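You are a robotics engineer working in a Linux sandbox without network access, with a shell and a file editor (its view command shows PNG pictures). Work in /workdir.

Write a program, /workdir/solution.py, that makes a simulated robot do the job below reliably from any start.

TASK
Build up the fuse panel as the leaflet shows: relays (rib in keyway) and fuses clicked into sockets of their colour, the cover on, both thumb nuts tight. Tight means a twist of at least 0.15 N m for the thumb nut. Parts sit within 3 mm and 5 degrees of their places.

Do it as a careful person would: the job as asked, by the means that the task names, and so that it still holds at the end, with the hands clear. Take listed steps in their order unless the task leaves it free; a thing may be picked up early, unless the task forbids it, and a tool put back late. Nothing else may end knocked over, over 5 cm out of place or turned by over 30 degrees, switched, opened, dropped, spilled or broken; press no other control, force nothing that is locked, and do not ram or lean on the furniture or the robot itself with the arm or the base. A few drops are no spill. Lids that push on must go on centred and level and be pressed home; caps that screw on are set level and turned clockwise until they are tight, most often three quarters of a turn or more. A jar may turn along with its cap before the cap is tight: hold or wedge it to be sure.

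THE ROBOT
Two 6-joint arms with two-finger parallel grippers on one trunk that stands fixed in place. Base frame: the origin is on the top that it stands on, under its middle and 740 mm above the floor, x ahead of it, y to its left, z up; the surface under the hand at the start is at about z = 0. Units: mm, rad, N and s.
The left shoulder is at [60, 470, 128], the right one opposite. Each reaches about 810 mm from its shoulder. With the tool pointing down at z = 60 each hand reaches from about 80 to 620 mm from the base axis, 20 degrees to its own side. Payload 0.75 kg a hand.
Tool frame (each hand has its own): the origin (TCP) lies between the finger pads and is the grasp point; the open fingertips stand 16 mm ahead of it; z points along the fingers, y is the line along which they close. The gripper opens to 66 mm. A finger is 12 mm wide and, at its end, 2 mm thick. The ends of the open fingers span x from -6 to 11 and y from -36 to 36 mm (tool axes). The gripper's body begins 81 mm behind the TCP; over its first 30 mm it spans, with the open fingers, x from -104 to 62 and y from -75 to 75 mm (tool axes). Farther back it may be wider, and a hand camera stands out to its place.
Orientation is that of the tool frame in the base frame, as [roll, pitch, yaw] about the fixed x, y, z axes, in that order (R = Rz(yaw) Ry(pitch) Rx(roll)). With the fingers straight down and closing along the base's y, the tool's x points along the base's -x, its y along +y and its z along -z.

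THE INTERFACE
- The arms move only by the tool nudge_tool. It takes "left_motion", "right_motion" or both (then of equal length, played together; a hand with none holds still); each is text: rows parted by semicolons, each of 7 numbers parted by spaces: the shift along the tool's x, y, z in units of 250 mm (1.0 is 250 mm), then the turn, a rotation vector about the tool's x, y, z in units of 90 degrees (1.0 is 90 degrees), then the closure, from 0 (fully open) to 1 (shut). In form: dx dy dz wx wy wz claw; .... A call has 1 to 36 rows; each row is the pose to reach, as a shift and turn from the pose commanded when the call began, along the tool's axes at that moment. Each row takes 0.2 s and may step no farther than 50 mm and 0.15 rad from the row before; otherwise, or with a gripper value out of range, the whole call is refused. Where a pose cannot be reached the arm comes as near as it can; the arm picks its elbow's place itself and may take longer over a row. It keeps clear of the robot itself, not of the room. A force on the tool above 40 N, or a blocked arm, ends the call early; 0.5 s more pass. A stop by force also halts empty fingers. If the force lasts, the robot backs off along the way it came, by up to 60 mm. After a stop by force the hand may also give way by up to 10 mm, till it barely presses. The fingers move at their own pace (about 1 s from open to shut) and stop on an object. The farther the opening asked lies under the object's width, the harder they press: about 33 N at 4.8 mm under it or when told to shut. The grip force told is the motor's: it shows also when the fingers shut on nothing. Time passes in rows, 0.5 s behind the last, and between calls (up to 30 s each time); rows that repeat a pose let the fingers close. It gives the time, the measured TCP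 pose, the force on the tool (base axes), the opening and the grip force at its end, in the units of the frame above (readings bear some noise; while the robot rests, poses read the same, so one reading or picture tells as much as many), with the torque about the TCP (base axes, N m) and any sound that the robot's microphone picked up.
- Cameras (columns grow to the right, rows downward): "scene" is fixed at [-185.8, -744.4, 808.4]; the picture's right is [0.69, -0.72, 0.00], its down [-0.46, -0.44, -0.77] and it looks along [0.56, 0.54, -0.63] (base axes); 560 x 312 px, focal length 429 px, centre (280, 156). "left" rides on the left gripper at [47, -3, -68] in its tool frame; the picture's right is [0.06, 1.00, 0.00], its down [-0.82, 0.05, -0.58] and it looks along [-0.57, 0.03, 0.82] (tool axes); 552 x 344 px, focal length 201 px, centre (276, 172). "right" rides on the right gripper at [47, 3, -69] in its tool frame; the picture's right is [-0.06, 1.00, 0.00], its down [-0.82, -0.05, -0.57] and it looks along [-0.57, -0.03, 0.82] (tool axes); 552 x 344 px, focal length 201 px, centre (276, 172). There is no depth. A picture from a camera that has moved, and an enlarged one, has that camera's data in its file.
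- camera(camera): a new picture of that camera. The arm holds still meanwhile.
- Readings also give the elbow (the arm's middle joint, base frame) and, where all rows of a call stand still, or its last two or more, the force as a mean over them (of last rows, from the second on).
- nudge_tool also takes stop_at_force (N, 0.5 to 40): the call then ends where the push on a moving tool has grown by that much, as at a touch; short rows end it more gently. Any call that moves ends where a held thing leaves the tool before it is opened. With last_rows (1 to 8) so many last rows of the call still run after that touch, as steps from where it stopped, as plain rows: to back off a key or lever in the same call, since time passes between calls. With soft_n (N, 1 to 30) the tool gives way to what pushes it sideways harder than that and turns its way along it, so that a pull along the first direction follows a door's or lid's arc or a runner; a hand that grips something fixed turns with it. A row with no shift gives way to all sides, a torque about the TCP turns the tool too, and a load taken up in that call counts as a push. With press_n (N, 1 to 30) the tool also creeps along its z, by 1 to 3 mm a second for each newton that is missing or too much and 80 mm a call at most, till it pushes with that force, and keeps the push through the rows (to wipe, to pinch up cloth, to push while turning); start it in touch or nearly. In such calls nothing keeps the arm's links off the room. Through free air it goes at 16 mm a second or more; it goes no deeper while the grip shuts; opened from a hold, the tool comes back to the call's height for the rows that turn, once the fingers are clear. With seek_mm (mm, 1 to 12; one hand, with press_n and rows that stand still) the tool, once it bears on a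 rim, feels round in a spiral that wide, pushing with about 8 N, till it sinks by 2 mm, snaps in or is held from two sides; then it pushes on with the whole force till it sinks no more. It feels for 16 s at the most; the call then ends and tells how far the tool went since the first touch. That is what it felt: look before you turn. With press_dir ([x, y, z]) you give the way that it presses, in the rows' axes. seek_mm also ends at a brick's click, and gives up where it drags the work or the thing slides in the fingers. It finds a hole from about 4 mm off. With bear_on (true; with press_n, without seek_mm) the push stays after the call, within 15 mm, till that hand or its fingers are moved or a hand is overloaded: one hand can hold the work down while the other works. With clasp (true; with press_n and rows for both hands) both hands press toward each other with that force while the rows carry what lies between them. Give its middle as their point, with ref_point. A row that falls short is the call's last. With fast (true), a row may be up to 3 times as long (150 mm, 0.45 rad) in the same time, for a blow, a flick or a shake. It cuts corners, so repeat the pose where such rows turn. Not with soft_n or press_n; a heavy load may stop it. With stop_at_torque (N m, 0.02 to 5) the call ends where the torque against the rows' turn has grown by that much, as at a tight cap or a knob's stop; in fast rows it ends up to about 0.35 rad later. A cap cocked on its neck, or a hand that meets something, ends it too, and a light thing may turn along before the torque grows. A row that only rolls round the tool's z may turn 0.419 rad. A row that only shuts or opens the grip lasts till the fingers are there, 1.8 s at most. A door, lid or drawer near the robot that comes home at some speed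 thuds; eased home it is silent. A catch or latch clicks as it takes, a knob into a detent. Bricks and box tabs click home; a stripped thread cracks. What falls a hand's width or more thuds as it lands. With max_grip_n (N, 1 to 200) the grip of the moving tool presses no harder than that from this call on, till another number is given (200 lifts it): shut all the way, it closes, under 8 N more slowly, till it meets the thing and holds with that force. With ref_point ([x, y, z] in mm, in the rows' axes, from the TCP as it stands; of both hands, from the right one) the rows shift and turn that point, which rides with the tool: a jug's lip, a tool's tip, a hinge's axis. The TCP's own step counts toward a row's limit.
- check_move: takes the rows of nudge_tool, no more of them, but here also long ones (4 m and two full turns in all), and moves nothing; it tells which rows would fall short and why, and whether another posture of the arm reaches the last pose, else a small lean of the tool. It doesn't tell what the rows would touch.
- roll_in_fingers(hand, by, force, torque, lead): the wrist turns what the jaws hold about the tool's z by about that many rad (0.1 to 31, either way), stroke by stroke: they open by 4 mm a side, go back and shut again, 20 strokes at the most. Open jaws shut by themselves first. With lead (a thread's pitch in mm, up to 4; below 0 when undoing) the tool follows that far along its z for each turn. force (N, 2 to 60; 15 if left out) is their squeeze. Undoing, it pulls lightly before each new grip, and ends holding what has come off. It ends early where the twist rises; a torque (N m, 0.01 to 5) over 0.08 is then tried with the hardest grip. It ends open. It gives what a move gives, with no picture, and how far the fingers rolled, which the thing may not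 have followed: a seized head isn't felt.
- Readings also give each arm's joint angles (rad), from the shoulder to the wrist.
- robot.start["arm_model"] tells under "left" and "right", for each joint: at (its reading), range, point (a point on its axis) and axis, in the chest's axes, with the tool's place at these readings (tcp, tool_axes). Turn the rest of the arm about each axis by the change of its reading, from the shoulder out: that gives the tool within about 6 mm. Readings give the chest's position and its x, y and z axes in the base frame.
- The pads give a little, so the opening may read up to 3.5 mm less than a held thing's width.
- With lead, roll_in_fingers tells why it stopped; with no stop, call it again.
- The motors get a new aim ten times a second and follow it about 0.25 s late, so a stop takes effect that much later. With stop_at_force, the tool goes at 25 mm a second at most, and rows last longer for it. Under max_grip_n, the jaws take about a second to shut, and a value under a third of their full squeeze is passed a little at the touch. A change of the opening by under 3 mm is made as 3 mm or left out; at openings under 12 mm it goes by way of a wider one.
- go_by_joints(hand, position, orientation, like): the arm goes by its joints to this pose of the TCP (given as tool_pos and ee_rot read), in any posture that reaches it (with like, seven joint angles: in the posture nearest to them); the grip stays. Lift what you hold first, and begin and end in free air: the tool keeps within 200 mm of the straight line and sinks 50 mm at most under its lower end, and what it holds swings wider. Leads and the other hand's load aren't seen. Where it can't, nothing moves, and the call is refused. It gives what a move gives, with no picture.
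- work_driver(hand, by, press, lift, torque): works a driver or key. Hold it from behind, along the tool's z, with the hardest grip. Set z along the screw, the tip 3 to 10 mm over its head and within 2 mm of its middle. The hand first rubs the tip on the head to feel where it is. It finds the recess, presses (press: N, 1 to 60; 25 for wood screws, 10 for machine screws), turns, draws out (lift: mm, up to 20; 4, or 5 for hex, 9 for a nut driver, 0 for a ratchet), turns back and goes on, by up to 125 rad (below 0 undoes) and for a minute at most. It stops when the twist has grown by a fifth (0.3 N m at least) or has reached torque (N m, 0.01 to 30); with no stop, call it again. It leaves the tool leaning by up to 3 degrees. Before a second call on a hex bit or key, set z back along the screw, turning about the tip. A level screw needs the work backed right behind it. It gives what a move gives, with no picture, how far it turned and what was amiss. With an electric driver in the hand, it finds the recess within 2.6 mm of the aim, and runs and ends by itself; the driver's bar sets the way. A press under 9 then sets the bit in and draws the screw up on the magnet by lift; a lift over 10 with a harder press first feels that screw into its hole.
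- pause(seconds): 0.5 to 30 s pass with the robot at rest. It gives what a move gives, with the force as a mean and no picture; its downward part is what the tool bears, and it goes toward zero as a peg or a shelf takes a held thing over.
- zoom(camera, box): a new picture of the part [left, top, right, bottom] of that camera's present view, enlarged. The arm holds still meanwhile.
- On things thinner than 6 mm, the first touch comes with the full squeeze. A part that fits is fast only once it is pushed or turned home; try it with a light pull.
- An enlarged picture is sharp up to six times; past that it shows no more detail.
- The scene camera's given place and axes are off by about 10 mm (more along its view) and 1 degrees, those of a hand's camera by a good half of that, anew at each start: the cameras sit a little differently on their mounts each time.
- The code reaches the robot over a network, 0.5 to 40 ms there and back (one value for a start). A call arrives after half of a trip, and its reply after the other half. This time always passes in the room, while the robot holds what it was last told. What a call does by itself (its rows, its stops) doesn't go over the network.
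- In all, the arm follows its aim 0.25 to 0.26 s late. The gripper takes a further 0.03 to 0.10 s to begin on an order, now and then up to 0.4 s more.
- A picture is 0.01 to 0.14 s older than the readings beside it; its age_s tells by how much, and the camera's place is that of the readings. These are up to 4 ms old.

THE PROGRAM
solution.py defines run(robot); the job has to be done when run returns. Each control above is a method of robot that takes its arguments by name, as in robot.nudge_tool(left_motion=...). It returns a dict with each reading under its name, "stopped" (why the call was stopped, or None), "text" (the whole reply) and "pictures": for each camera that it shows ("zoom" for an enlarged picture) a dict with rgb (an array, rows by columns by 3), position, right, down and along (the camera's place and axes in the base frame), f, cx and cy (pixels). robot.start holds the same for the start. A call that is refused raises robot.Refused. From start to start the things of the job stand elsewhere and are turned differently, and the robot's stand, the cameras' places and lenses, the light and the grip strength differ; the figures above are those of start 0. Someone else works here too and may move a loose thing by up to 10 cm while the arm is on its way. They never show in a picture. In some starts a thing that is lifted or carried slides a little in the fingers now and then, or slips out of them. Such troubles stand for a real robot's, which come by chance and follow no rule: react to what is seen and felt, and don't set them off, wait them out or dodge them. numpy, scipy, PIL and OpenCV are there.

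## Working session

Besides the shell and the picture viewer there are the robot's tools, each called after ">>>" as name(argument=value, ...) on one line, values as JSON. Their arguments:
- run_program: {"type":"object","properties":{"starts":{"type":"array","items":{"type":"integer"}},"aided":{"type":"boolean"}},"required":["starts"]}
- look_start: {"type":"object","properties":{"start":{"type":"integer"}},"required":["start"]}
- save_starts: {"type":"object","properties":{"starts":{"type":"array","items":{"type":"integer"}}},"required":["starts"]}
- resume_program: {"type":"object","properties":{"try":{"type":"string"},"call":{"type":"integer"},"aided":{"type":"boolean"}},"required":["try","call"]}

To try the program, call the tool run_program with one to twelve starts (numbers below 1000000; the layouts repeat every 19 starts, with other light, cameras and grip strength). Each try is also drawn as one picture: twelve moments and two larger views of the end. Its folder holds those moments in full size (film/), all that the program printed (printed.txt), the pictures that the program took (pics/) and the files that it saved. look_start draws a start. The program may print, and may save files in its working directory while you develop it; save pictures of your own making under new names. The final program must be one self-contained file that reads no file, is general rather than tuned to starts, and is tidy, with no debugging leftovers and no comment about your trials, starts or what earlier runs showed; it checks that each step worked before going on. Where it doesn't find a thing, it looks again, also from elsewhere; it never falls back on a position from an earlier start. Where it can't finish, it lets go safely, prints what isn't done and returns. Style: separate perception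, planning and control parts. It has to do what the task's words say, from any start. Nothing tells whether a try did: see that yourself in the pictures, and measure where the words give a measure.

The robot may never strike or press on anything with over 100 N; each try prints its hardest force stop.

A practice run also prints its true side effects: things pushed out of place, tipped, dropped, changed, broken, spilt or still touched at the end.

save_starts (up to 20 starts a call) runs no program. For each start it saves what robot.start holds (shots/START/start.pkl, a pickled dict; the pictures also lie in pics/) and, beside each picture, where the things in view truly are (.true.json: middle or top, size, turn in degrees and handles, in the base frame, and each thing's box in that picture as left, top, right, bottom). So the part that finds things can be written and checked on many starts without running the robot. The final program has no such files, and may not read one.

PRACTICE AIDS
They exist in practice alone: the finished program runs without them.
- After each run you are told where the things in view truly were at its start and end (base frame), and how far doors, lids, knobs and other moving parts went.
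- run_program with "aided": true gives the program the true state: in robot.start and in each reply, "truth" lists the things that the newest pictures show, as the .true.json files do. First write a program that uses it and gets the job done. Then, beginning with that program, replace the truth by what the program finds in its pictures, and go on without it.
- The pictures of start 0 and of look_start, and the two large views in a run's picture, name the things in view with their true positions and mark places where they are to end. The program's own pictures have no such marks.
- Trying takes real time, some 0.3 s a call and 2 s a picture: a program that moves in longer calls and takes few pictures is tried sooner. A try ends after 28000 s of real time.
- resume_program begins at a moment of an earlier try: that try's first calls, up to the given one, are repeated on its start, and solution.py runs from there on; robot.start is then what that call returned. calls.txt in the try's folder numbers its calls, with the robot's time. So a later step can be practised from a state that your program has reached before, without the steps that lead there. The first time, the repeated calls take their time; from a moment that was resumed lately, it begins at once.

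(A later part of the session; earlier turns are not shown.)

```bash
cd /workdir; cat src/1_geometry.py src/2_shapes.py
```

```text
"""Builds up the fuse panel: relays, fuses, cover and thumb nuts.

The file has five parts: geometry, the shapes of the things, control of one arm,
perception, planning, and the job that ties them together. Units: mm, rad, N.
"""
import collections
import contextlib
import copy
import functools
import itertools

import cv2
import numpy as np
from scipy.optimize import least_squares
from scipy.spatial.transform import Rotation


# ======================================================================================
# Geometry and kinematics
# ======================================================================================

X, Y, Z = np.eye(3)
DOWN = np.diag([-1.0, 1.0, -1.0])
deg = np.radians


def rot(axis, angle):
    return cv2.Rodrigues(np.asarray(axis, float) * angle)[0]


def frame(R=None, p=None):
    T = np.eye(4)
    if R is not None:
        T[:3, :3] = R
    if p is not None:
        T[:3, 3] = p
    return T


def inv(T):
    return frame(T[:3, :3].T, -T[:3, :3].T @ T[:3, 3])


def apply(T, points):
    return np.asarray(points) @ T[:3, :3].T + T[:3, 3]


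def shifted(T, by):
    return frame(T[:3, :3], T[:3, 3] + by)


def twist(v):
    """Pose from a shift and a rotation vector."""
    return frame(rot(v[3:], 1.0), v[:3])


def rotvec(R):
    return Rotation.from_matrix(R).as_rotvec()


def untwist(T):
    return np.r_[T[:3, 3], rotvec(T[:3, :3])]


def between(A, B, share):
    turn = rotvec(A[:3, :3].T @ B[:3, :3])
    return frame(A[:3, :3] @ rot(turn, share), A[:3, 3] + share * (B[:3, 3] - A[:3, 3]))


def norm(v):
    return np.linalg.norm(v, axis=-1)


def gap(A, B):
    """Distance and angle between two poses."""
    cosine = (np.trace(A[:3, :3].T @ B[:3, :3]) - 1) / 2
    return norm(A[:3, 3] - B[:3, 3]), np.arccos(np.clip(cosine, -1, 1))


class Chain:
    """Kinematics of one arm: waist, shoulder, elbow, forearm roll, wrist pitch, wrist roll."""

    UPPER, BEND, FORE, HAND = 305.9, 0.196, 300.0, 199.75
    LOW = np.array([-2.9, -1.7, 0.36, -2.9, 0.2, -2.93])
    HIGH = np.array([2.9, 1.17, 2.65, 2.9, 2.1, 2.93])

    def __init__(self, shoulder):
        self.shoulder = np.array(shoulder, float)

    def links(self, q):
        """A point on each joint's axis, the axes, and the tool's pose."""
        waist = rot(Z, q[0])
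        elbow = self.shoulder + waist @ rot(Y, q[1] + self.BEND)[:, 2] * self.UPPER
        fore = waist @ rot(Y, q[1] + q[2])
        wrist = elbow + fore[:, 2] * self.FORE
        rolled = fore @ rot(Z, q[3])
        R = rolled @ rot(Y, q[4]) @ rot(Z, q[5])
        points = np.array([self.shoulder, self.shoulder, elbow, wrist, wrist, wrist])
        axes = np.array([Z, waist[:, 1], waist[:, 1], fore[:, 2], rolled[:, 1], R[:, 2]])
        return points, axes, frame(R, wrist + R[:, 2] * self.HAND)

    def tool(self, q):
        return self.links(q)[2]

    def jacobian(self, q):
        points, axes, T = self.links(q)
        return np.c_[np.cross(axes, T[:3, 3] - points), axes].T

    def joints(self, T):
        """The elbow-up solution; a pose out of reach gives a stretched arm."""
        w = T[:3, 3] - T[:3, 2] * self.HAND - self.shoulder
        a, b = self.UPPER, self.FORE
        elbow = np.arccos(np.clip((w @ w - a * a - b * b) / (2 * a * b), -1, 1))
        upper = np.arctan2(np.hypot(w[0], w[1]), w[2]) - np.arctan2(b * np.sin(elbow), a + b * np.cos(elbow))
        waist = np.arctan2(w[1], w[0])
        M = (rot(Z, waist) @ rot(Y, upper + elbow)).T @ T[:3, :3]
        return np.array([waist, upper - self.BEND, elbow + self.BEND, np.arctan2(M[1, 2], M[0, 2]),
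                         np.arccos(np.clip(M[2, 2], -1, 1)), np.arctan2(M[2, 1], -M[2, 0])])

    def slack(self, q):
        """How far the nearest joint is from the end of its usable range."""
        return min((q - self.LOW).min(), (self.HIGH - q).min())


# ======================================================================================
# Shapes of the things
# ======================================================================================

# The panel's frame lies in the middle of its top face, x toward the relays, y to the left.
PANEL_HEIGHT = 34.0
PANEL_HALF = np.array([74.0, 135.0])
STUDS = np.array([[0.3, -124.0, 0.0], [0.3, 124.0, 0.0]])
POST_HEIGHT, PLATE_HEIGHT, STUD_HEIGHT = 31.5, 33.5, 43.7

# Rows in the leaflet's order: kind, x of the sockets, x of the labels, pitch, label size, colours.
ROWS = (
    ("relay", 41.3, 16.83, 44.4, (11.22, 38.3), ("blue", "white", "purple", "white", "blue")),
    ("fuse", -10.4, -23.84, 37.0, (10.3, 31.5), ("blue", "orange", "yellow", "red", "yellow", "green")),
    ("fuse", -48.5, -61.96, 37.0, (10.3, 31.5), ("green", "red", "green", "yellow", "blue", "orange")),
)

# Shares of red, green and blue of the table top and of grey things in a balanced picture.
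TABLE_SHARES, GREY_SHARES = np.float32([0.29, 0.395, 0.315]), np.float32([0.33, 0.35, 0.32])
# Hue (degrees), the saturation from which a pixel counts, and the tolerance of the hue (degrees).
HUES = {"blue": (-107, 0.11, 20), "purple": (-66, 0.07, 20), "yellow": (81, 0.13, 15), "orange": (53, 0.14, 13),
        "red": (29, 0.16, 13), "green": (171, 0.15, 25)}


class Box:
    def __init__(self, low, high, pose=np.eye(4)):
        low, high = np.array(low, float), np.array(high, float)
        self.pose = pose @ frame(p=(low + high) / 2)
        self.half = (high - low) / 2

    def at(self, pose):
        return Box(-self.half, self.half, pose @ self.pose)

    def corners(self, grown=0.0):
        return apply(self.pose, np.array(list(itertools.product((-1, 1), repeat=3))) * (self.half + grown))

    def beside(self, point):
        """How far a point lies outside the box, seen from above; negative within."""
        return (abs(apply(inv(self.pose), point)) - self.half)[:2].max()

    def skin(self, step):
        """Points all over the surface."""
        axes = [np.linspace(-h, h, int(np.ceil(2 * h / step)) + 1) for h in self.half]
        points = np.stack(np.meshgrid(*axes), -1).reshape(-1, 3)
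        return apply(self.pose, points[(abs(points) >= self.half - 1e-6).any(1)])


def bevelled(size, bevel):
    """Corners of a box with broken edges."""
    corners = np.array(list(itertools.product((-1, 1), repeat=3)))
    return np.vstack([corners * (np.array(size) / 2 - bevel * (1 - axis)) for axis in np.eye(3)])


def cylinder(radius, low, high):
    turn = np.arange(24) * np.pi / 12
    return np.array([[radius * np.cos(a), radius * np.sin(a), z] for z in (low, high) for a in turn])


class Kind:
    """The shape of a kind of thing: a convex body around its frame's origin, and trimmings on it.

    trimmings are (box, look, outward direction); rests are (turn, height, usual) for each way it can lie;
    the thing looks the same again after a turn of `period` about its own z. boxes enclose all of it,
    and `visible` are the corners of all that shows.
    """

    def __init__(self, name, body, trimmings, rests, period, boxes=None):
        self.name, self.body, self.trimmings, self.rests, self.period = name, body, trimmings, rests, period
        self.size = np.ptp(body, axis=0)
        self.boxes = boxes or [Box(body.min(0), body.max(0))] + [box for box, _, _ in trimmings]
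        self.visible = np.vstack([body] + [box.corners() for box, _, _ in trimmings])
        self.radius = norm(self.visible).max()


RACK_HEIGHT = 21.0
UP, OVER = np.eye(3), rot(X, np.pi)

# A part's z points away from its blades; a relay's x points to its rib.
FUSE = Kind("fuse", bevelled((9, 29, 21), 0.9),
            [(Box((-0.5, y - 4.2, -23.5), (0.5, y + 4.2, -10.5)), "metal", -Z) for y in (-8.2, 8.2)],
            [(rot(Y, np.pi / 2), 4.5, True), (rot(X, np.pi / 2), 14.5, False), (OVER, 10.5, False), (UP, 23.5, False)],
            np.pi)
RELAY = Kind("relay", bevelled((28, 28, 24), 0.6),
             [(Box((-8, -8.5, -24), (9, 8.5, -12)), "metal", -Z), (Box((14, -2, -12), (17, 2, 11)), "dark", X)],
             [(rot(X, np.pi / 2), 14, True), (rot(X, -np.pi / 2), 14, True), (rot(Y, -np.pi / 2), 14, False),
              (rot(Y, np.pi / 2), 16, False), (OVER, 12, False), (UP, 24, False)], 2 * np.pi)
# A thumb nut's frame lies in its knurled head; its hub is below.
NUT = Kind("thumb nut", cylinder(12.2, -6, 6), [(Box((-5.5, -5.5, -10), (5.5, 5.5, -6)), "dark", -Z)],
           [(UP, 10, True), (rot(X, np.pi / 2), 12, False)], deg(15))

# The cover is clear: its frame lies in its dark handle, y along it.
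COVER = Kind("cover", bevelled((14, 60, 20), 1.68), [], [(UP, 47, True)], np.pi,
             [Box((-7, -30, -10), (7, 30, 10)), Box((-79, -140, -47), (79, 140, -10))])

# Things that only stand in the way. The leaflet is a tent.
RACKS = [Kind("rack", bevelled((*size, RACK_HEIGHT), 0), [], [(UP, RACK_HEIGHT / 2, True)], np.pi)
         for size in ((168, 120), (260, 48))]
LEAFLET = Kind("leaflet", np.array([[x, y, z] for x, z in ((-95, 0), (95, 0), (0, 282)) for y in (-210, 210)]),
               [], [(UP, 0, True)], np.pi,
               [Box((0, -210, 0), (60, 210, 298), frame(rot(Z, turn) @ rot(Y, 0.325), rot(Z, turn) @ [-95, 0, 0]))
                for turn in (0, np.pi)])


class Thing:
    def __init__(self, kind, colour, pose, score=0.0):
        self.kind, self.colour, self.pose, self.score = kind, colour, pose, score
        self.checked = False

    @property
    def place(self):
        return self.pose[:3, 3]

    @property
    def top(self):
        return apply(self.pose, self.kind.body)[:, 2].max()

    def boxes(self):
        return [box.at(self.pose) for box in self.kind.boxes]

    def hulls(self, grown=0.0):
        """The corners of convex solids that together cover what the thing hides."""
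        if self.kind is LEAFLET:
            return [apply(self.pose, LEAFLET.body + grown * np.sign(LEAFLET.body))]
        return [box.corners(grown) for box in self.boxes()]

    def __str__(self):
        return f"{self.colour} {self.kind.name}"


class Place:
    """Where a thing belongs on the panel: the middle of its body, and the turns in which it may sit there.

    The fingers let go of it `started` above that.
    """

    def __init__(self, name, kind, colour, middle, turns, started=0.0):
        self.name, self.kind, self.colour, self.middle, self.turns, self.started = name, kind, colour, middle, turns, started
        self.filled = self.fast = False

    def suits(self, thing):
        return thing.kind is self.kind and thing.colour == self.colour

    def seats(self, panel):
        return [panel @ frame(rot(Z, turn), self.middle) for turn in self.turns]

    def __str__(self):
        return self.name


class Socket(Place):
    def __init__(self, row, index):
        name, x, label_x, pitch, label_size, colours = ROWS[row]
        y = (index - (len(colours) - 1) / 2) * pitch
        kind, height, turns = (RELAY, 12.8, [np.pi]) if name == "relay" else (FUSE, 10.5, [np.pi, 0])
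        super().__init__(f"{colours[index]} {name} in row {row + 1}, place {index + 1} from the right",
                         kind, colours[index], np.array([x, y, height]), turns, 6.0)
        self.label, self.label_half = np.array([label_x, y, 0.0]), np.array(label_size) / 2
        self.presses = 0

    def label_box(self, panel):
        return Box((*-self.label_half, 0), (*self.label_half, 0), panel @ frame(p=self.label))


def leaflet_steps():
    """The places to be filled, grouped by the leaflet's steps."""
    rows = [[Socket(row, index) for index in range(len(ROWS[row][-1]))] for row in range(len(ROWS))]
    above = (PLATE_HEIGHT + 10) * Z
    cover = Place("cover", COVER, "dark", STUDS.mean(0) + above, [0, np.pi])
    nuts = [Place(f"{side} thumb nut", NUT, "dark", stud + above, deg(np.arange(0, 360, 15)), STUD_HEIGHT - PLATE_HEIGHT)
            for side, stud in zip(("right", "left"), STUDS)]
    return rows + [[cover], nuts]


SOCKETS = [socket for row in leaflet_steps()[:len(ROWS)] for socket in row]


def finger_sections(width):
    """Corners of one finger's cross-sections, from the tip back, in the tool's frame."""
    sections = []
    for back in (0, 3, 6, 10, 14, 19, 25, 32, 40, 50, 60, 71, 84, 97):
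        low, high = max(-2.5 - 0.42 * back, -29), min(8.5 + 0.21 * back, 29)
        inner, outer = width / 2 + 0.1 * back, width / 2 + min(2.2 + 0.42 * back, 38)
        sections.append([[x, y, 16 - back] for x in (low, (low + high) / 2, high) for y in (inner, outer)])
    return np.array(sections)


HAND_BODY = (Box((-22, -75, -110), (22, 75, -81)), Box((35, -12, -105), (65, 12, -80)),
             Box((-110, -22, -150), (-55, 22, -98)), Box((-55, -38, -200), (35, 38, -110)))
HAND_SKIN = np.vstack([box.skin(16) for box in HAND_BODY])


@functools.lru_cache(maxsize=256)
def hand_points(width, load=()):
    """Points on the gripper and on the boxes it carries, each with the room it should keep from other things."""
    finger = finger_sections(width).reshape(-1, 3)
    points = np.vstack([finger, finger * [1, -1, 1], HAND_SKIN] + [box.skin(20) for box in load])
    return points, np.clip((16 - points[:, 2]) * 0.04, 0, 4)


WIRES = Box((74, -17, -PANEL_HEIGHT), (116, 17, -4))
PANEL_BOXES = [Box((-74, -135, -PANEL_HEIGHT), (74, 135, 4.5)), WIRES]
PANEL_BOXES += [Box((-8, -8, 0), (8, 8, POST_HEIGHT), frame(p=stud)) for stud in STUDS]
PANEL_BOXES += [Box((-3.5, -3.5, 0), (3.5, 3.5, STUD_HEIGHT), frame(p=stud)) for stud in STUDS]
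PANEL_BOXES += [Box((-13, -12, -PANEL_HEIGHT), (13, 12, 12 - PANEL_HEIGHT), frame(p=[0, y, 0])) for y in (-146, 146)]


def robot_boxes():
    """The camera mast at the origin and the arms' bases."""
    boxes = [Box((-28, -28, 0), (28, 28, 700), frame(rot(Y, deg(-20)), [0, 0, 60]))]
    for x, y, radius, height in ((0, 0, 51, 75), *((60, y, *size) for y in (-470, 470) for size in ((108, 25), (72, 160)))):
        side = 0.42 * radius
        boxes += [Box((-radius, -side, 0), (radius, side, height), frame(rot(Z, turn), [x, y, 0])) for turn in deg([0, 45, 90, 135])]
    return boxes
```

```bash
cd /workdir; cat src/3_control.py
```

```text
# ======================================================================================
# Control
# ======================================================================================

class Trouble(Exception):
    """A step did not work out. place is where things may have changed, if anywhere."""

    def __init__(self, what, place=None):
        super().__init__(what)
        self.place = place


class Arm:
    """One arm with its gripper and camera.

    Poses and joint angles are true ones: readings plus the calibrated offsets. The motors
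    are aimed beyond the wanted angles to make up for sag and friction. load is the thing
    in the fingers, with its pose in the tool's frame.
    """

    STIFFNESS = np.array([43.0, 265.0, 227.0, 78.0, 37.0, 10.4])
    CLOSE_ENOUGH = np.array([0.7, 0.8, 1.0, 2.0, 2.0, 4.0]) / 1000
    FULL_WIDTH = 66.0

    def __init__(self, robot, side):
        self.robot, self.side = robot, side
        self.sign = 1 if side == "left" else -1
        self.reading = robot.start
        self.chain = Chain(np.array(self.reading["chest position"]) + [60, self.sign * 470, 0])
        self.home = np.array([self.sign * 0.25, -0.55, 1.75, 0.0, 1.7, 0.0])
        self.offsets = np.zeros(6)
        self.mount_error = np.zeros(6)
        self.mount = inv(self.read_pose()) @ camera_frame(robot.start["pictures"][side])
        self.gains = table_gains(robot.start["pictures"][side]["rgb"])
        self.lens = View(robot.start["pictures"][side], np.eye(4), self.gains)
        self.aim = self.read_joints()
        self.aim_known = False
        self.closure = 0.0
        self.heard = []
        self.load = None

    # ---- readings

    def read_pose(self):
        R = Rotation.from_euler("xyz", self.reading[self.side + "_ee_rot"]).as_matrix()
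        return frame(R, self.reading[self.side + "_tool_pos"])

    def read_joints(self):
        signs = [-self.sign, 1, 1, -self.sign, 1, -self.sign]
        told = np.delete(self.reading[self.side + "_joint angles"], 2) * signs
        return (told + self.chain.joints(self.read_pose())) / 2

    @property
    def q(self):
        return self.read_joints() + self.offsets

    @property
    def pose(self):
        return self.chain.tool(self.q)

    @property
    def width(self):
        return self.reading[self.side + "_width"]

    @property
    def force(self):
        return np.array(self.reading[self.side + "_wrist_force"])

    @property
    def touching(self):
        return self.force[2] > 9 or norm(self.force) > 16

    @property
    def hand(self):
        return hand_points(self.width, tuple(self.load.boxes()) if self.load else ())

    def camera_pose(self, q):
        return self.chain.tool(q) @ self.mount @ twist(self.mount_error)

    def call(self, control, **arguments):
        """Use one of the robot's controls, and take note of its readings."""
        try:
            self.reading = control(**arguments)
        except self.robot.Refused as refusal:
            raise Trouble(f"the robot refused a move ({refusal})") from None
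        if self.reading.get("heard"):
            self.heard.append(str(self.reading["heard"]))

    def wait(self):
        self.call(self.robot.pause, seconds=0.5)

    # ---- rows

    def play(self, q):
        """Per joint: the aim's lead that balances the arm's weight, and the friction's dead band."""
        lever = abs(np.sin(q[1] + self.chain.BEND)) * 5.2 + 3.4
        tilt = np.sin(q[3]) * np.sin(q[4]) * np.sin(q[1] + q[2])
        centre = np.array([0, -2.3 * lever, -9, 4 * tilt, 0, 0])
        band = np.array([2.5, 3.5 + lever, 7, 3, 3, 2])
        return centre / 1000, band / 1000

    def guess_aim(self):
        """Assume that the motors aim where the arm stands, as they do after the robot has ended a move by itself."""
        q = self.read_joints()
        self.aim, self.aim_known = q + self.play(q)[0], False

    def resync(self):
        """Give the motors an absolute aim where the arm stands, so that rows start from a known pose."""
        self.guess_aim()
        T = self.chain.tool(self.aim)
        with contextlib.suppress(Trouble):
            self.call(self.robot.go_by_joints, hand=self.side, like=self.reading[self.side + "_joint angles"],
                      position=T[:3, 3].tolist(), orientation=Rotation.from_matrix(T[:3, :3]).as_euler("xyz").tolist())
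            self.aim_known = True

    def send(self, aims):
        """Play one row for each aim (joint angles as read). False if the robot ended the move early."""
        for first in range(0, len(aims), 36):
            batch = aims[first:first + 36]
            back = inv(self.chain.tool(self.aim))
            rows = [untwist(back @ self.chain.tool(q)) / ([250] * 3 + [np.pi / 2] * 3) for q in batch]
            text = ";".join(" ".join(f"{v:.6f}" for v in (*row, self.closure)) for row in rows)
            self.call(self.robot.nudge_tool, **{self.side + "_motion": text})
            self.aim = batch[-1]
            short = self.reading["stopped"] or "as far as" in self.reading["text"]
            if short:
                self.guess_aim()
            if self.load and self.width < 4:
                lost, self.load = self.load, None
                raise Trouble(f"the {lost} slipped from the fingers", self.pose[:3, 3])
            if short:
                return False
        return True

    def spread(self, aims, pace):
        """Fill in aims so that no row is longer than pace (mm) or turns too far."""
        rows, last = [], self.aim
        for q in aims:
            count = 1
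            while True:
                steps = [last + (q - last) * k / count for k in range(count + 1)]
                poses = [self.chain.tool(s) for s in steps]
                worst = max(max(d / pace, a / min(0.14, pace / 100)) for d, a in map(gap, poses, poses[1:]))
                if worst <= 1:
                    break
                count = max(count + 1, int(count * worst))
            rows += steps[1:]
            last = q
        return rows

    # ---- moves

    def follow(self, path, pace=45.0):
        """Go through true joint angles, leading each joint by its play."""
        aims, last = [], self.q
        for q in path:
            centre, band = self.play(q)
            aims.append(q - self.offsets + centre + band * np.clip((q - last) / 0.002, -1, 1))
            last = q
        return self.send(self.spread(aims, pace))

    def line(self, goal, pace=20.0):
        """Go straight to a pose."""
        start = self.pose
        length, angle = gap(start, goal)
        count = int(max(length / min(pace, 12), angle / 0.06)) + 1
        return self.follow([self.chain.joints(between(start, goal, (k + 1) / count)) for k in range(count)], pace)

    def correct(self, goal, gain=0.7):
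        """One step of closed-loop control toward a nearby pose."""
        now = self.read_joints()
        error = self.chain.joints(goal) - self.q
        centre, band = self.play(now)
        way, lead = np.sign(error), self.aim - now
        edge = centre + way * band * 0.8
        lead = np.where(way * (lead - edge) > 0, lead, edge)
        aim = np.where(abs(error) > self.CLOSE_ENOUGH, now + lead + gain * error, self.aim)
        return self.send(self.spread([aim], 8.0))

    def settle(self, goal, within=0.8, tries=8):
        """Come to rest at a nearby pose in free air, giving up at a touch; returns the distance left."""
        for done in range(tries):
            distance, angle = gap(self.pose, goal)
            if max(distance, np.degrees(angle)) < within * (1 + done / 8) or self.touching:
                break
            self.correct(goal)
        return gap(self.pose, goal)[0]

    def pushing(self, q, force):
        """The aim with which the tool, held up at the joint angles q, pushes with a force vector."""
        torque = self.chain.jacobian(q)[:3].T @ np.asarray(force, float) / 1000
        return q - self.offsets + self.play(q)[0] + torque / self.STIFFNESS

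    def press(self, at, force, pace=4.0):
        return self.send(self.spread([self.pushing(self.chain.joints(at), force)], pace))

    def drag(self, shift, force):
        """Go straight along a shift while pushing with a force vector."""
        start, last, aims = self.pose, self.q, []
        for share in np.linspace(0, 1, int(norm(shift) / 4) + 2)[1:]:
            q = self.chain.joints(shifted(start, share * shift))
            aims.append(self.pushing(q, force) + self.play(q)[1] * np.clip((q - last) / 0.002, -1, 1))
            last = q
        return self.send(self.spread(aims, 8.0))

    def click(self, top):
        """From above, press harder and harder on something whose top is near a pose; True once it has clicked."""
        self.line(shifted(top, 8 * Z))
        self.settle(shifted(top, 7 * Z), 1.0, 3)
        self.line(shifted(top, -3 * Z), 8)
        self.heard.clear()
        for force in (15, 22, 28, 33, 37):
            if "snap" not in self.heard:
                self.press(shifted(top, (self.pose - top)[2, 3] * Z), -force * Z)
        self.relax()
        return "snap" in self.heard

    def screw(self):
        """Turn a nut clockwise for a while, stroke by stroke; True if its twist ended that."""
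        self.load = None
        self.call(self.robot.roll_in_fingers, hand=self.side, by=20, force=15, torque=0.25, lead=1.0)
        self.guess_aim()
        self.closure = 1 - self.width / self.FULL_WIDTH
        return "twist" in (self.reading["stopped"] or "")

    def withstands(self, torque):
        """Whether a nut between the fingers bears that much clockwise twist, once it has been turned on with it."""
        self.grip(0)
        for _ in range(20):
            self.send([self.aim + np.eye(6)[5] * 0.012])
            if self.width > 4 and abs(self.reading[self.side + "_ft_torque"][2]) > torque:
                return True
        return False

    def roll(self, angle, force):
        """Turn the wrist while pushing with a force vector."""
        aim, count = self.pushing(self.q, force), int(abs(angle) / 0.3) + 1
        aim[5] = self.aim[5]
        self.send(self.spread([aim], 4.0))
        return self.send([aim + np.eye(6)[5] * angle * (k + 1) / count for k in range(count)])

    def relax(self):
        self.press(self.pose, np.zeros(3))

    def grip(self, width):
        """Open or shut the fingers to a width; zero squeezes."""
        self.closure, self.load = float(np.clip(1 - width / self.FULL_WIDTH, 0, 1)), None
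        self.send([self.aim] * 2)

    def rise(self, height):
        """Go straight up, as far as the joints allow."""
        steps = [self.chain.joints(shifted(self.pose, h * Z)) for h in np.linspace(0, height, int(height / 12) + 2)]
        self.follow([np.clip(q, self.chain.LOW - 0.1, self.chain.HIGH + 0.1) for q in steps[1:]], 20.0)

    # ---- camera

    def picture(self, box):
        picture = self.robot.zoom(camera=self.side, box=[float(v) for v in box])["pictures"]["zoom"]
        read = self.chain.joints(camera_frame(picture) @ inv(self.mount))
        view = View(picture, self.camera_pose(read + self.offsets), self.gains)
        view.arm, view.read, view.tool, view.width = self, read, self.chain.tool(read + self.offsets), self.width
        return view

    def view(self, points=None, margin=0.0, hide_fingers=True):
        """A picture of the hand camera, enlarged to the given points plus a margin (mm) if there are any."""
        if points is None:
            view = self.picture([0, 0, *self.lens.size])
        else:
            view = self.picture(self.lens.box_around(apply(inv(self.camera_pose(self.q)), points), margin))
        if hide_fingers:
            view.hide_fingers()
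        return view

    def panorama(self):
        """Two enlarged pictures that cover the clear upper half of the camera's view."""
        width, height = self.lens.size / 2
        views = [self.picture([left, 0, left + width, height]) for left in (0.1 * width, 0.9 * width)]
        for view in views:
            view.hide_fingers()
        return views


class Fitting:
    """Moves that join the load of an arm to a seat. Heights are those of the load over the seat."""

    def __init__(self, arm, seat):
        self.arm, self.seat, self.grip = arm, seat, arm.load.pose

    def at(self, height):
        return shifted(self.seat, height * Z) @ inv(self.grip)

    @property
    def height(self):
        return (inv(self.seat) @ self.arm.pose @ self.grip)[2, 3]

    def come_down(self, clear, to):
        """Come to rest at a height that is clear, then go straight down."""
        self.arm.line(self.at(clear + 1))
        self.arm.settle(self.at(clear), 0.5)
        self.arm.line(self.at(to), 5)

    def push_in(self):
        """Push a part into its socket till it is well started; False if it does not go in."""
        self.come_down(19, 9)
        for force in (10, 16, 22):
            if self.height < 6 or force > 10 and self.height > 11.5:
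                break
            self.arm.press(self.at(self.height), -force * Z)
        started = self.height < 9
        self.arm.relax()
        return started

    def lower_onto_studs(self):
        """Lower the cover over the studs, feeling round for its holes; False if it does not come down."""
        self.come_down(16, 8)
        for radius, turn in itertools.product((0, 1.5, 3), deg([0, 90, 180, 270])):
            if self.height < 9.5:
                break
            self.arm.press(shifted(self.at(self.height), rot(Z, turn) @ X * radius), -4 * Z)
        if self.height < 9.5:
            self.arm.line(self.at(0), 5)
            self.arm.press(self.at(self.height), -8 * Z)
        down = self.height < 2.5
        self.arm.relax()
        return down

    def start_thread(self):
        """Set a nut on its stud and turn it; True if it then stands a pull."""
        self.come_down(5, -1)
        self.arm.press(self.arm.pose, -6 * Z)
        self.arm.roll(5.1, -6 * Z)
        before = self.height
        self.arm.press(self.arm.pose, 14 * Z)
        holds = self.height < before + 1.0
        self.arm.relax()
        if not holds:
            self.arm.roll(-5.1, 0 * Z)
        return holds
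```

```bash
cd /workdir; sed -n 1,330p src/4_perception.py
```

```text
# ======================================================================================
# Perception
# ======================================================================================

def camera_frame(picture):
    U, _, V = np.linalg.svd(np.column_stack([picture["right"], picture["down"], picture["along"]]))
    return frame(U @ V, picture["position"])


def chroma(rgb):
    return (rgb + 2) / (rgb.sum(-1, keepdims=True) + 6)


def table_gains(rgb):
    """Channel gains that give the green table top its reference hue."""
    rgb = rgb.astype(np.float32)
    shares = chroma(rgb)
    red, green, blue = np.moveaxis(shares, -1, 0)
    table = (green > red + 0.04) & (green > blue) & (red > 0.22) & (rgb.sum(-1) > 200)
    if table.sum() < 500:
        return np.ones(3, np.float32)
    return (TABLE_SHARES / np.median(shares[table], 0)).astype(np.float32)


def ramp(value, zero, one):
    return np.clip((value - zero) / (one - zero), 0, 1)


def tint(rgb):
    """Hue and saturation as the angle and the length of a complex number."""
    red, green, blue = np.moveaxis(chroma(rgb) - GREY_SHARES, -1, 0)
    return (red - green) * np.float32(0.707) + (red + green - 2 * blue) * np.complex64(0.408j)


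def greyness(rgb):
    """1 for grey or white pixels, 0 for the table top and for coloured ones."""
    t = tint(rgb)
    return ramp(-t.real, 0.04, 0.018) * ramp(abs(t), 0.09, 0.05)


def likeness(rgb, colour, vivid=1.0):
    """How well each pixel matches a colour, from 0 to 1; with vivid below 1, paler shades count too."""
    if colour == "table":
        t = tint(rgb)
        return ramp(-t.real, 0.026, 0.042) * ramp(abs(t), 0.17, 0.13) * ramp(rgb.max(-1), 35, 55)
    if colour == "white":
        return greyness(rgb) * ramp(rgb.min(-1), 70, 120)
    if colour == "dark":
        return np.maximum(greyness(rgb) * ramp(rgb.max(-1), 135, 100), ramp(rgb.max(-1), 55, 35))
    hue, least, tolerance = HUES[colour]
    t = tint(rgb) * np.complex64(np.exp(-1j * deg(hue)))
    return (ramp(t.real, 0.65 * least * vivid, 1.35 * least * vivid) * ramp(rgb.max(-1), 20, 40)
            * ramp(abs(np.angle(t, deg=True)), tolerance + 5, tolerance - 5))


def contrast(rgb, colour, vivid=1.0):
    """An image whose value falls outward across the outline of a thing of that colour."""
    return -np.log(rgb.max(-1) + 10) if colour == "dark" else likeness(rgb, colour, vivid)


def sample(image, uv):
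    uv = uv.astype(np.float32)
    return cv2.remap(image, uv[..., 0], uv[..., 1], cv2.INTER_LINEAR, borderMode=cv2.BORDER_REPLICATE)


class View:
    """A picture, balanced on the table's colour and brightness, and the pinhole camera that took it."""

    def __init__(self, picture, pose, gains):
        self.rgb = picture["rgb"].astype(np.float32) * gains
        coarse = self.rgb[::6, ::6]
        table = likeness(coarse, "table") > 0.8
        if table.mean() > 0.05:
            self.rgb *= np.clip(160 / np.median(coarse[table][:, 1]), 0.6, 1.8)
        self.f = picture["f"]
        self.centre = np.array([picture["cx"], picture["cy"]]) - 0.5
        self.size = np.array(self.rgb.shape[1::-1])
        self.pose = pose
        self.clear = np.ones(self.rgb.shape[:2], np.float32)

    @property
    def eye(self):
        return self.pose[:3, 3]

    def depth(self, points):
        return (points - self.eye) @ self.pose[:3, 2]

    def pixels(self, points):
        local = apply(inv(self.pose), points)
        return self.centre + self.f * local[..., :2] / np.maximum(local[..., 2:], 1e-3)

    def holds(self, uv, border=0):
        return ((uv >= border) & (uv <= self.size - 1 - border)).all(-1)

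    def rays(self, uv):
        slope = (np.asarray(uv, float) - self.centre) / self.f
        return np.concatenate([slope, np.ones_like(slope[..., :1])], -1) @ self.pose[:3, :3].T

    def on_level(self, uv, height):
        rays = self.rays(uv)
        return self.eye + rays * (height - self.eye[2]) / np.minimum(rays[..., 2:], -1e-3)

    def paint(self, image, corners, value):
        """Fill the silhouette of a convex solid."""
        corners = corners[self.depth(corners) > 5]
        if len(corners) > 2:
            hull = cv2.convexHull(np.round(np.clip(self.pixels(corners), -1e4, 1e4) * 16).astype(np.int32))
            cv2.fillConvexPoly(image, hull, value, cv2.LINE_8, 4)

    def hide(self, corners):
        """Leave out of account what a convex solid covers."""
        self.paint(self.clear, corners, 0)

    def without(self, hulls):
        """A copy in which the given convex solids are hidden too."""
        view = copy.copy(self)
        view.clear = self.clear.copy()
        for corners in hulls:
            view.hide(corners)
        return view

    def hide_fingers(self):
        sections = finger_sections(self.width)
        for side, (a, b) in itertools.product((-1, 1), zip(sections, sections[1:])):
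            self.hide(apply(self.tool, np.vstack([a, b]) * [1, side, 1]))

    def spotlight(self, point, radius, cell):
        """The surroundings of a point as a camera turned toward it would see them, at cell mm a pixel."""
        spot = copy.copy(self)
        toward = (point - self.eye) / norm(point - self.eye)
        across = np.cross(self.pose[:3, 1], toward)
        across /= norm(across)
        spot.pose = frame(np.column_stack([across, np.cross(toward, across), toward]), self.eye)
        half = int(radius / cell)
        spot.f, spot.centre, spot.size = norm(point - self.eye) / cell, np.array([half, half]), np.full(2, 2 * half + 1)
        uv = self.pixels(self.eye + spot.rays(np.stack(np.meshgrid(*map(np.arange, spot.size)), -1)))
        shrink = min(int(self.f / spot.f) | 1, 9)
        spot.rgb = sample(cv2.blur(self.rgb, (shrink, shrink)), uv)
        spot.clear = sample(self.clear, uv) * self.holds(uv)
        return spot

    def shows(self, point, radius=22):
        """The share of a point's surroundings that is in the picture and not hidden."""
        return self.spotlight(point, radius, 3.0).clear.mean() if self.depth(point) > 30 else 0.0

    def box_around(self, points, margin):
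        """The part of the picture, of the picture's own shape, that holds the points."""
        uv = np.atleast_2d(self.pixels(points))
        pad = margin * self.f / max(np.mean(self.depth(points)), 20)
        low, high = np.clip(uv.min(0) - pad, 0, self.size), np.clip(uv.max(0) + pad, 0, self.size)
        span = self.size * np.clip(((high - low) / self.size).max(), 1 / 6, 1)
        corner = np.clip((low + high - span) / 2, 0, self.size - span)
        return [float(v) for v in (*corner, *(corner + span))]


# ---- fitting an outline to the edges in pictures

def find_steps(image, uv, outward, reach):
    """Along each outward normal: the offset and the height of the nearest strong fall in the image."""
    span = int(np.ceil(reach.max())) + 3
    t = np.arange(-span, span + 1.0)
    along = outward[:, None, ::-1] * [1, -1]
    line = uv[:, None] + t[None, :, None] * outward[:, None]
    profile = sum(sample(image, line + side * along) for side in (-1.2, 0, 1.2)) / 3
    fall = (profile[:, :-4] + 2 * profile[:, 1:-3] - 2 * profile[:, 3:-1] - profile[:, 4:]) / 3
    t = t[2:-2]
    peak = np.zeros(fall.shape, bool)
    peak[:, 1:-1] = (fall[:, 1:-1] >= fall[:, :-2]) & (fall[:, 1:-1] > fall[:, 2:])
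    merit = fall * peak * np.exp(-0.5 * (t / reach[:, None]) ** 2) * (abs(t) <= reach[:, None])
    best, rows = np.clip(merit.argmax(1), 1, len(t) - 2), np.arange(len(uv))
    a, b, c = fall[rows, best - 1], fall[rows, best], fall[rows, best + 1]
    offset = t[best] + np.clip(0.5 * (a - c) / np.minimum(a - 2 * b + c, -1e-6), -0.5, 0.5)
    return offset, np.where(merit[rows, best] > 0, b, 0)


def edge_planes(view, image, pose, outline, reach, least):
    """Matches outline points to edges. Gives the points, their planes through the eye, and how many were tried."""
    points, tangents, outward = outline
    placed = apply(pose, points)
    uv = view.pixels(placed)
    along = view.pixels(apply(pose, points + 0.1 * tangents)) - uv
    normal = along[:, ::-1] * [1, -1] / (norm(along)[:, None] + 1e-9)
    out = view.pixels(apply(pose, points + 0.1 * outward)) - uv
    normal *= np.where((out * normal).sum(1) < 0, -1, 1)[:, None]
    seen = view.holds(uv, 3) & (view.depth(placed) > 20) & (sample(view.clear, uv[None])[0] > 0.9)
    if not seen.any():
        return np.zeros((0, 3)), np.zeros((0, 4)), 0
    points, uv, normal = points[seen], uv[seen], normal[seen]
    offset, height = find_steps(image, uv, normal, np.clip(reach * view.f / view.depth(placed[seen]), 2, 60))
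    edge = uv + offset[:, None] * normal
    planes = np.c_[normal, -((edge - view.centre) * normal).sum(1) / view.f] @ view.pose[:3, :3].T
    planes /= norm(planes)[:, None]
    found = height > least
    return points[found], np.c_[planes, -planes @ view.eye][found], int(seen.sum())


class Fit:
    """The pose near `guess` at which an outline lies on the edges of one or more pictures.

    layers are pairs of a view and an image whose value falls outward across the outline;
    outline(view, pose) gives points, tangents and outward directions in the thing's frame;
    prior is the information that holds the pose at the guess.
    """

    def __init__(self, layers, outline, guess, reaches, prior, least):
        pose = guess.copy()
        for reach in reaches:
            found = [edge_planes(view, image, pose, outline(view, pose), reach, least) for view, image in layers]
            points, planes = np.vstack([f[0] for f in found]), np.vstack([f[1] for f in found])
            for round_ in range(4):
                miss = (apply(pose, points) * planes[:, :3]).sum(1) + planes[:, 3]
                local = planes[:, :3] @ pose[:3, :3]
                J = np.c_[local, np.cross(points, local)]
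                scale = max(0.15, reach / 2 / (1 + round_))
                weight = 1 / (1 + (miss / scale) ** 2) ** 2 / max(scale, 0.3) ** 2
                self.information = (J * weight[:, None]).T @ J
                pull = J.T @ (weight * miss) + prior @ untwist(inv(guess) @ pose)
                pose = pose @ twist(-np.linalg.solve(self.information + prior, pull))
        self.pose = pose
        self.matched = int((abs(miss) < max(0.4, 0.6 * reaches[-1])).sum())
        self.share = self.matched / max(sum(f[2] for f in found), 1)


# ---- things of a known shape

def silhouette(corners, step=1.5):
    """The outline function of a convex solid."""
    def outline(view, pose):
        ring = corners[cv2.convexHull(view.pixels(apply(pose, corners)).astype(np.float32), returnPoints=False)[:, 0]]
        rows = []
        for a, b in zip(ring, np.roll(ring, 1, 0)):
            count = int(norm(b - a) / step)
            rows += [(a + (b - a) * (k + 0.5) / count, b - a) for k in range(count)]
        points, tangents = (np.array(column) for column in zip(*rows))
        return points, tangents / norm(tangents)[:, None], (points - corners.mean(0)) / 10
    return outline


def evidence(view, colour):
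    """Per pixel: how like the body's colour, metal and something dark it is, and whether it counts."""
    maps = [likeness(view.rgb, colour), greyness(view.rgb), likeness(view.rgb, "dark"), np.ones_like(view.clear)]
    return (np.stack(maps, -1) * view.clear[..., None]).astype(np.float32)


# Rows: elsewhere, body, metal, dark trimming, around the metal, around the body.
TEMPLATE_WEIGHTS = np.float32([[0, 0, 0, 0], [1, 0, 0, -0.45], [0, 0.7, 0, -0.3], [0, 0, 1.5, -0.6],
                               [-0.3, -0.25, 0, 0], [-0.7, 0, 0, 0]])


def template(view, kind, pose, rim):
    """Per pixel, what the evidence counts if the thing is at that pose."""
    label = np.zeros(view.size[::-1], np.uint8)
    eye = apply(inv(pose), view.eye)
    front = [(eye - box.pose[:3, 3]) @ outward > -abs(box.half @ outward) for box, _, outward in kind.trimmings]
    for layer in (False, None, True):
        if layer is None:
            view.paint(label, apply(pose, kind.body), 1)
        for (box, look, _), in_front in zip(kind.trimmings, front):
            if layer is not None and in_front == layer:
                view.paint(label, apply(pose, box.corners()), 2 if look == "metal" else 3)
    brush = np.ones((2 * rim + 1,) * 2, np.uint8)
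    for inside, around in ((2, 4), (1, 5)):
        label[(cv2.dilate(np.uint8(label == inside), brush) > 0) & (label == 0)] = around
    return TEMPLATE_WEIGHTS[label]


def level_prior(pose, height, tilt):
    """Information that holds a thing at its height and level, each within the given spread."""
    up = pose[2, :3]
    prior = np.eye(6) * 1e-3
    prior[:3, :3] += np.outer(up, up) / height ** 2
    prior[3:, 3:] += (np.eye(3) - np.outer(up, up)) / tilt ** 2
    return prior


def fit_thing(views, thing, prior, reaches=(3, 1.5, 0.8)):
    layers = [(view, cv2.GaussianBlur(contrast(view.rgb, thing.colour), (0, 0), 0.8)) for view in views]
    return Fit(layers, silhouette(thing.kind.body), thing.pose, reaches, prior, 0.2)


def agreement(view, thing, cell=0.5):
    """The area (mm2) that speaks for the thing at its pose, and its share of the most there could be."""
    spot = view.spotlight(thing.place, thing.kind.radius + 5, cell)
    weights = template(spot, thing.kind, thing.pose, int(2.5 / cell))
    seen = (weights * evidence(spot, thing.colour)).sum()
    return seen * cell ** 2, seen / max(np.maximum(weights.sum(-1), 0).sum(), 1)


class Matcher:
    """Slides the templates of a kind of thing over the surroundings of a point."""

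    def __init__(self, view, point, colour, kind, leeway):
        self.kind = kind
        self.wide, self.narrow = (view.spotlight(point, kind.radius + 5 + extra, 1.0) for extra in (leeway, 0))
        self.maps = evidence(self.wide, colour)

    def match(self, pose):
        """For the thing at a pose on the line of sight: the best score, and the pose shifted there on its level."""
        scores = cv2.matchTemplate(self.maps, template(self.narrow, self.kind, pose, 3), cv2.TM_CCORR)
        _, score, _, corner = cv2.minMaxLoc(scores)
        return score, frame(pose[:3, :3], self.wide.on_level(self.narrow.centre + corner, pose[2, 3]))


def settle_on_edges(view, thing):
    """Refine the pose of a thing that rests on a level; returns the area that speaks for it."""
    spot = view.spotlight(thing.place, thing.kind.radius + 12, 0.33)
    thing.pose = fit_thing([spot], thing, level_prior(thing.pose, 0.15, 0.01), (4, 2, 1)).pose
    area, thing.score = agreement(view, thing)
    return area


def rests_along(view, point, kind, supports):
    """The ways a thing can rest on the line of sight to a point, on the table or on one of the supports."""
    uv = view.pixels(point)
    for R, height, usual in kind.rests:
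        middle = view.on_level(uv, height)
        if all(support.beside(middle) > -5 for support in supports):
            yield R, middle, usual
        for support in supports:
            sunk = kind.size[2] / 2 if R is UP else height
            middle = view.on_level(uv, support.corners()[:, 2].max() + sunk)
            if support.beside(middle) < 3:
                yield R, middle, False


def locate(view, point, colour, kinds, supports=()):
    """The thing of that colour and of one of the kinds that best explains the view near a point, or None."""
    found = []
```

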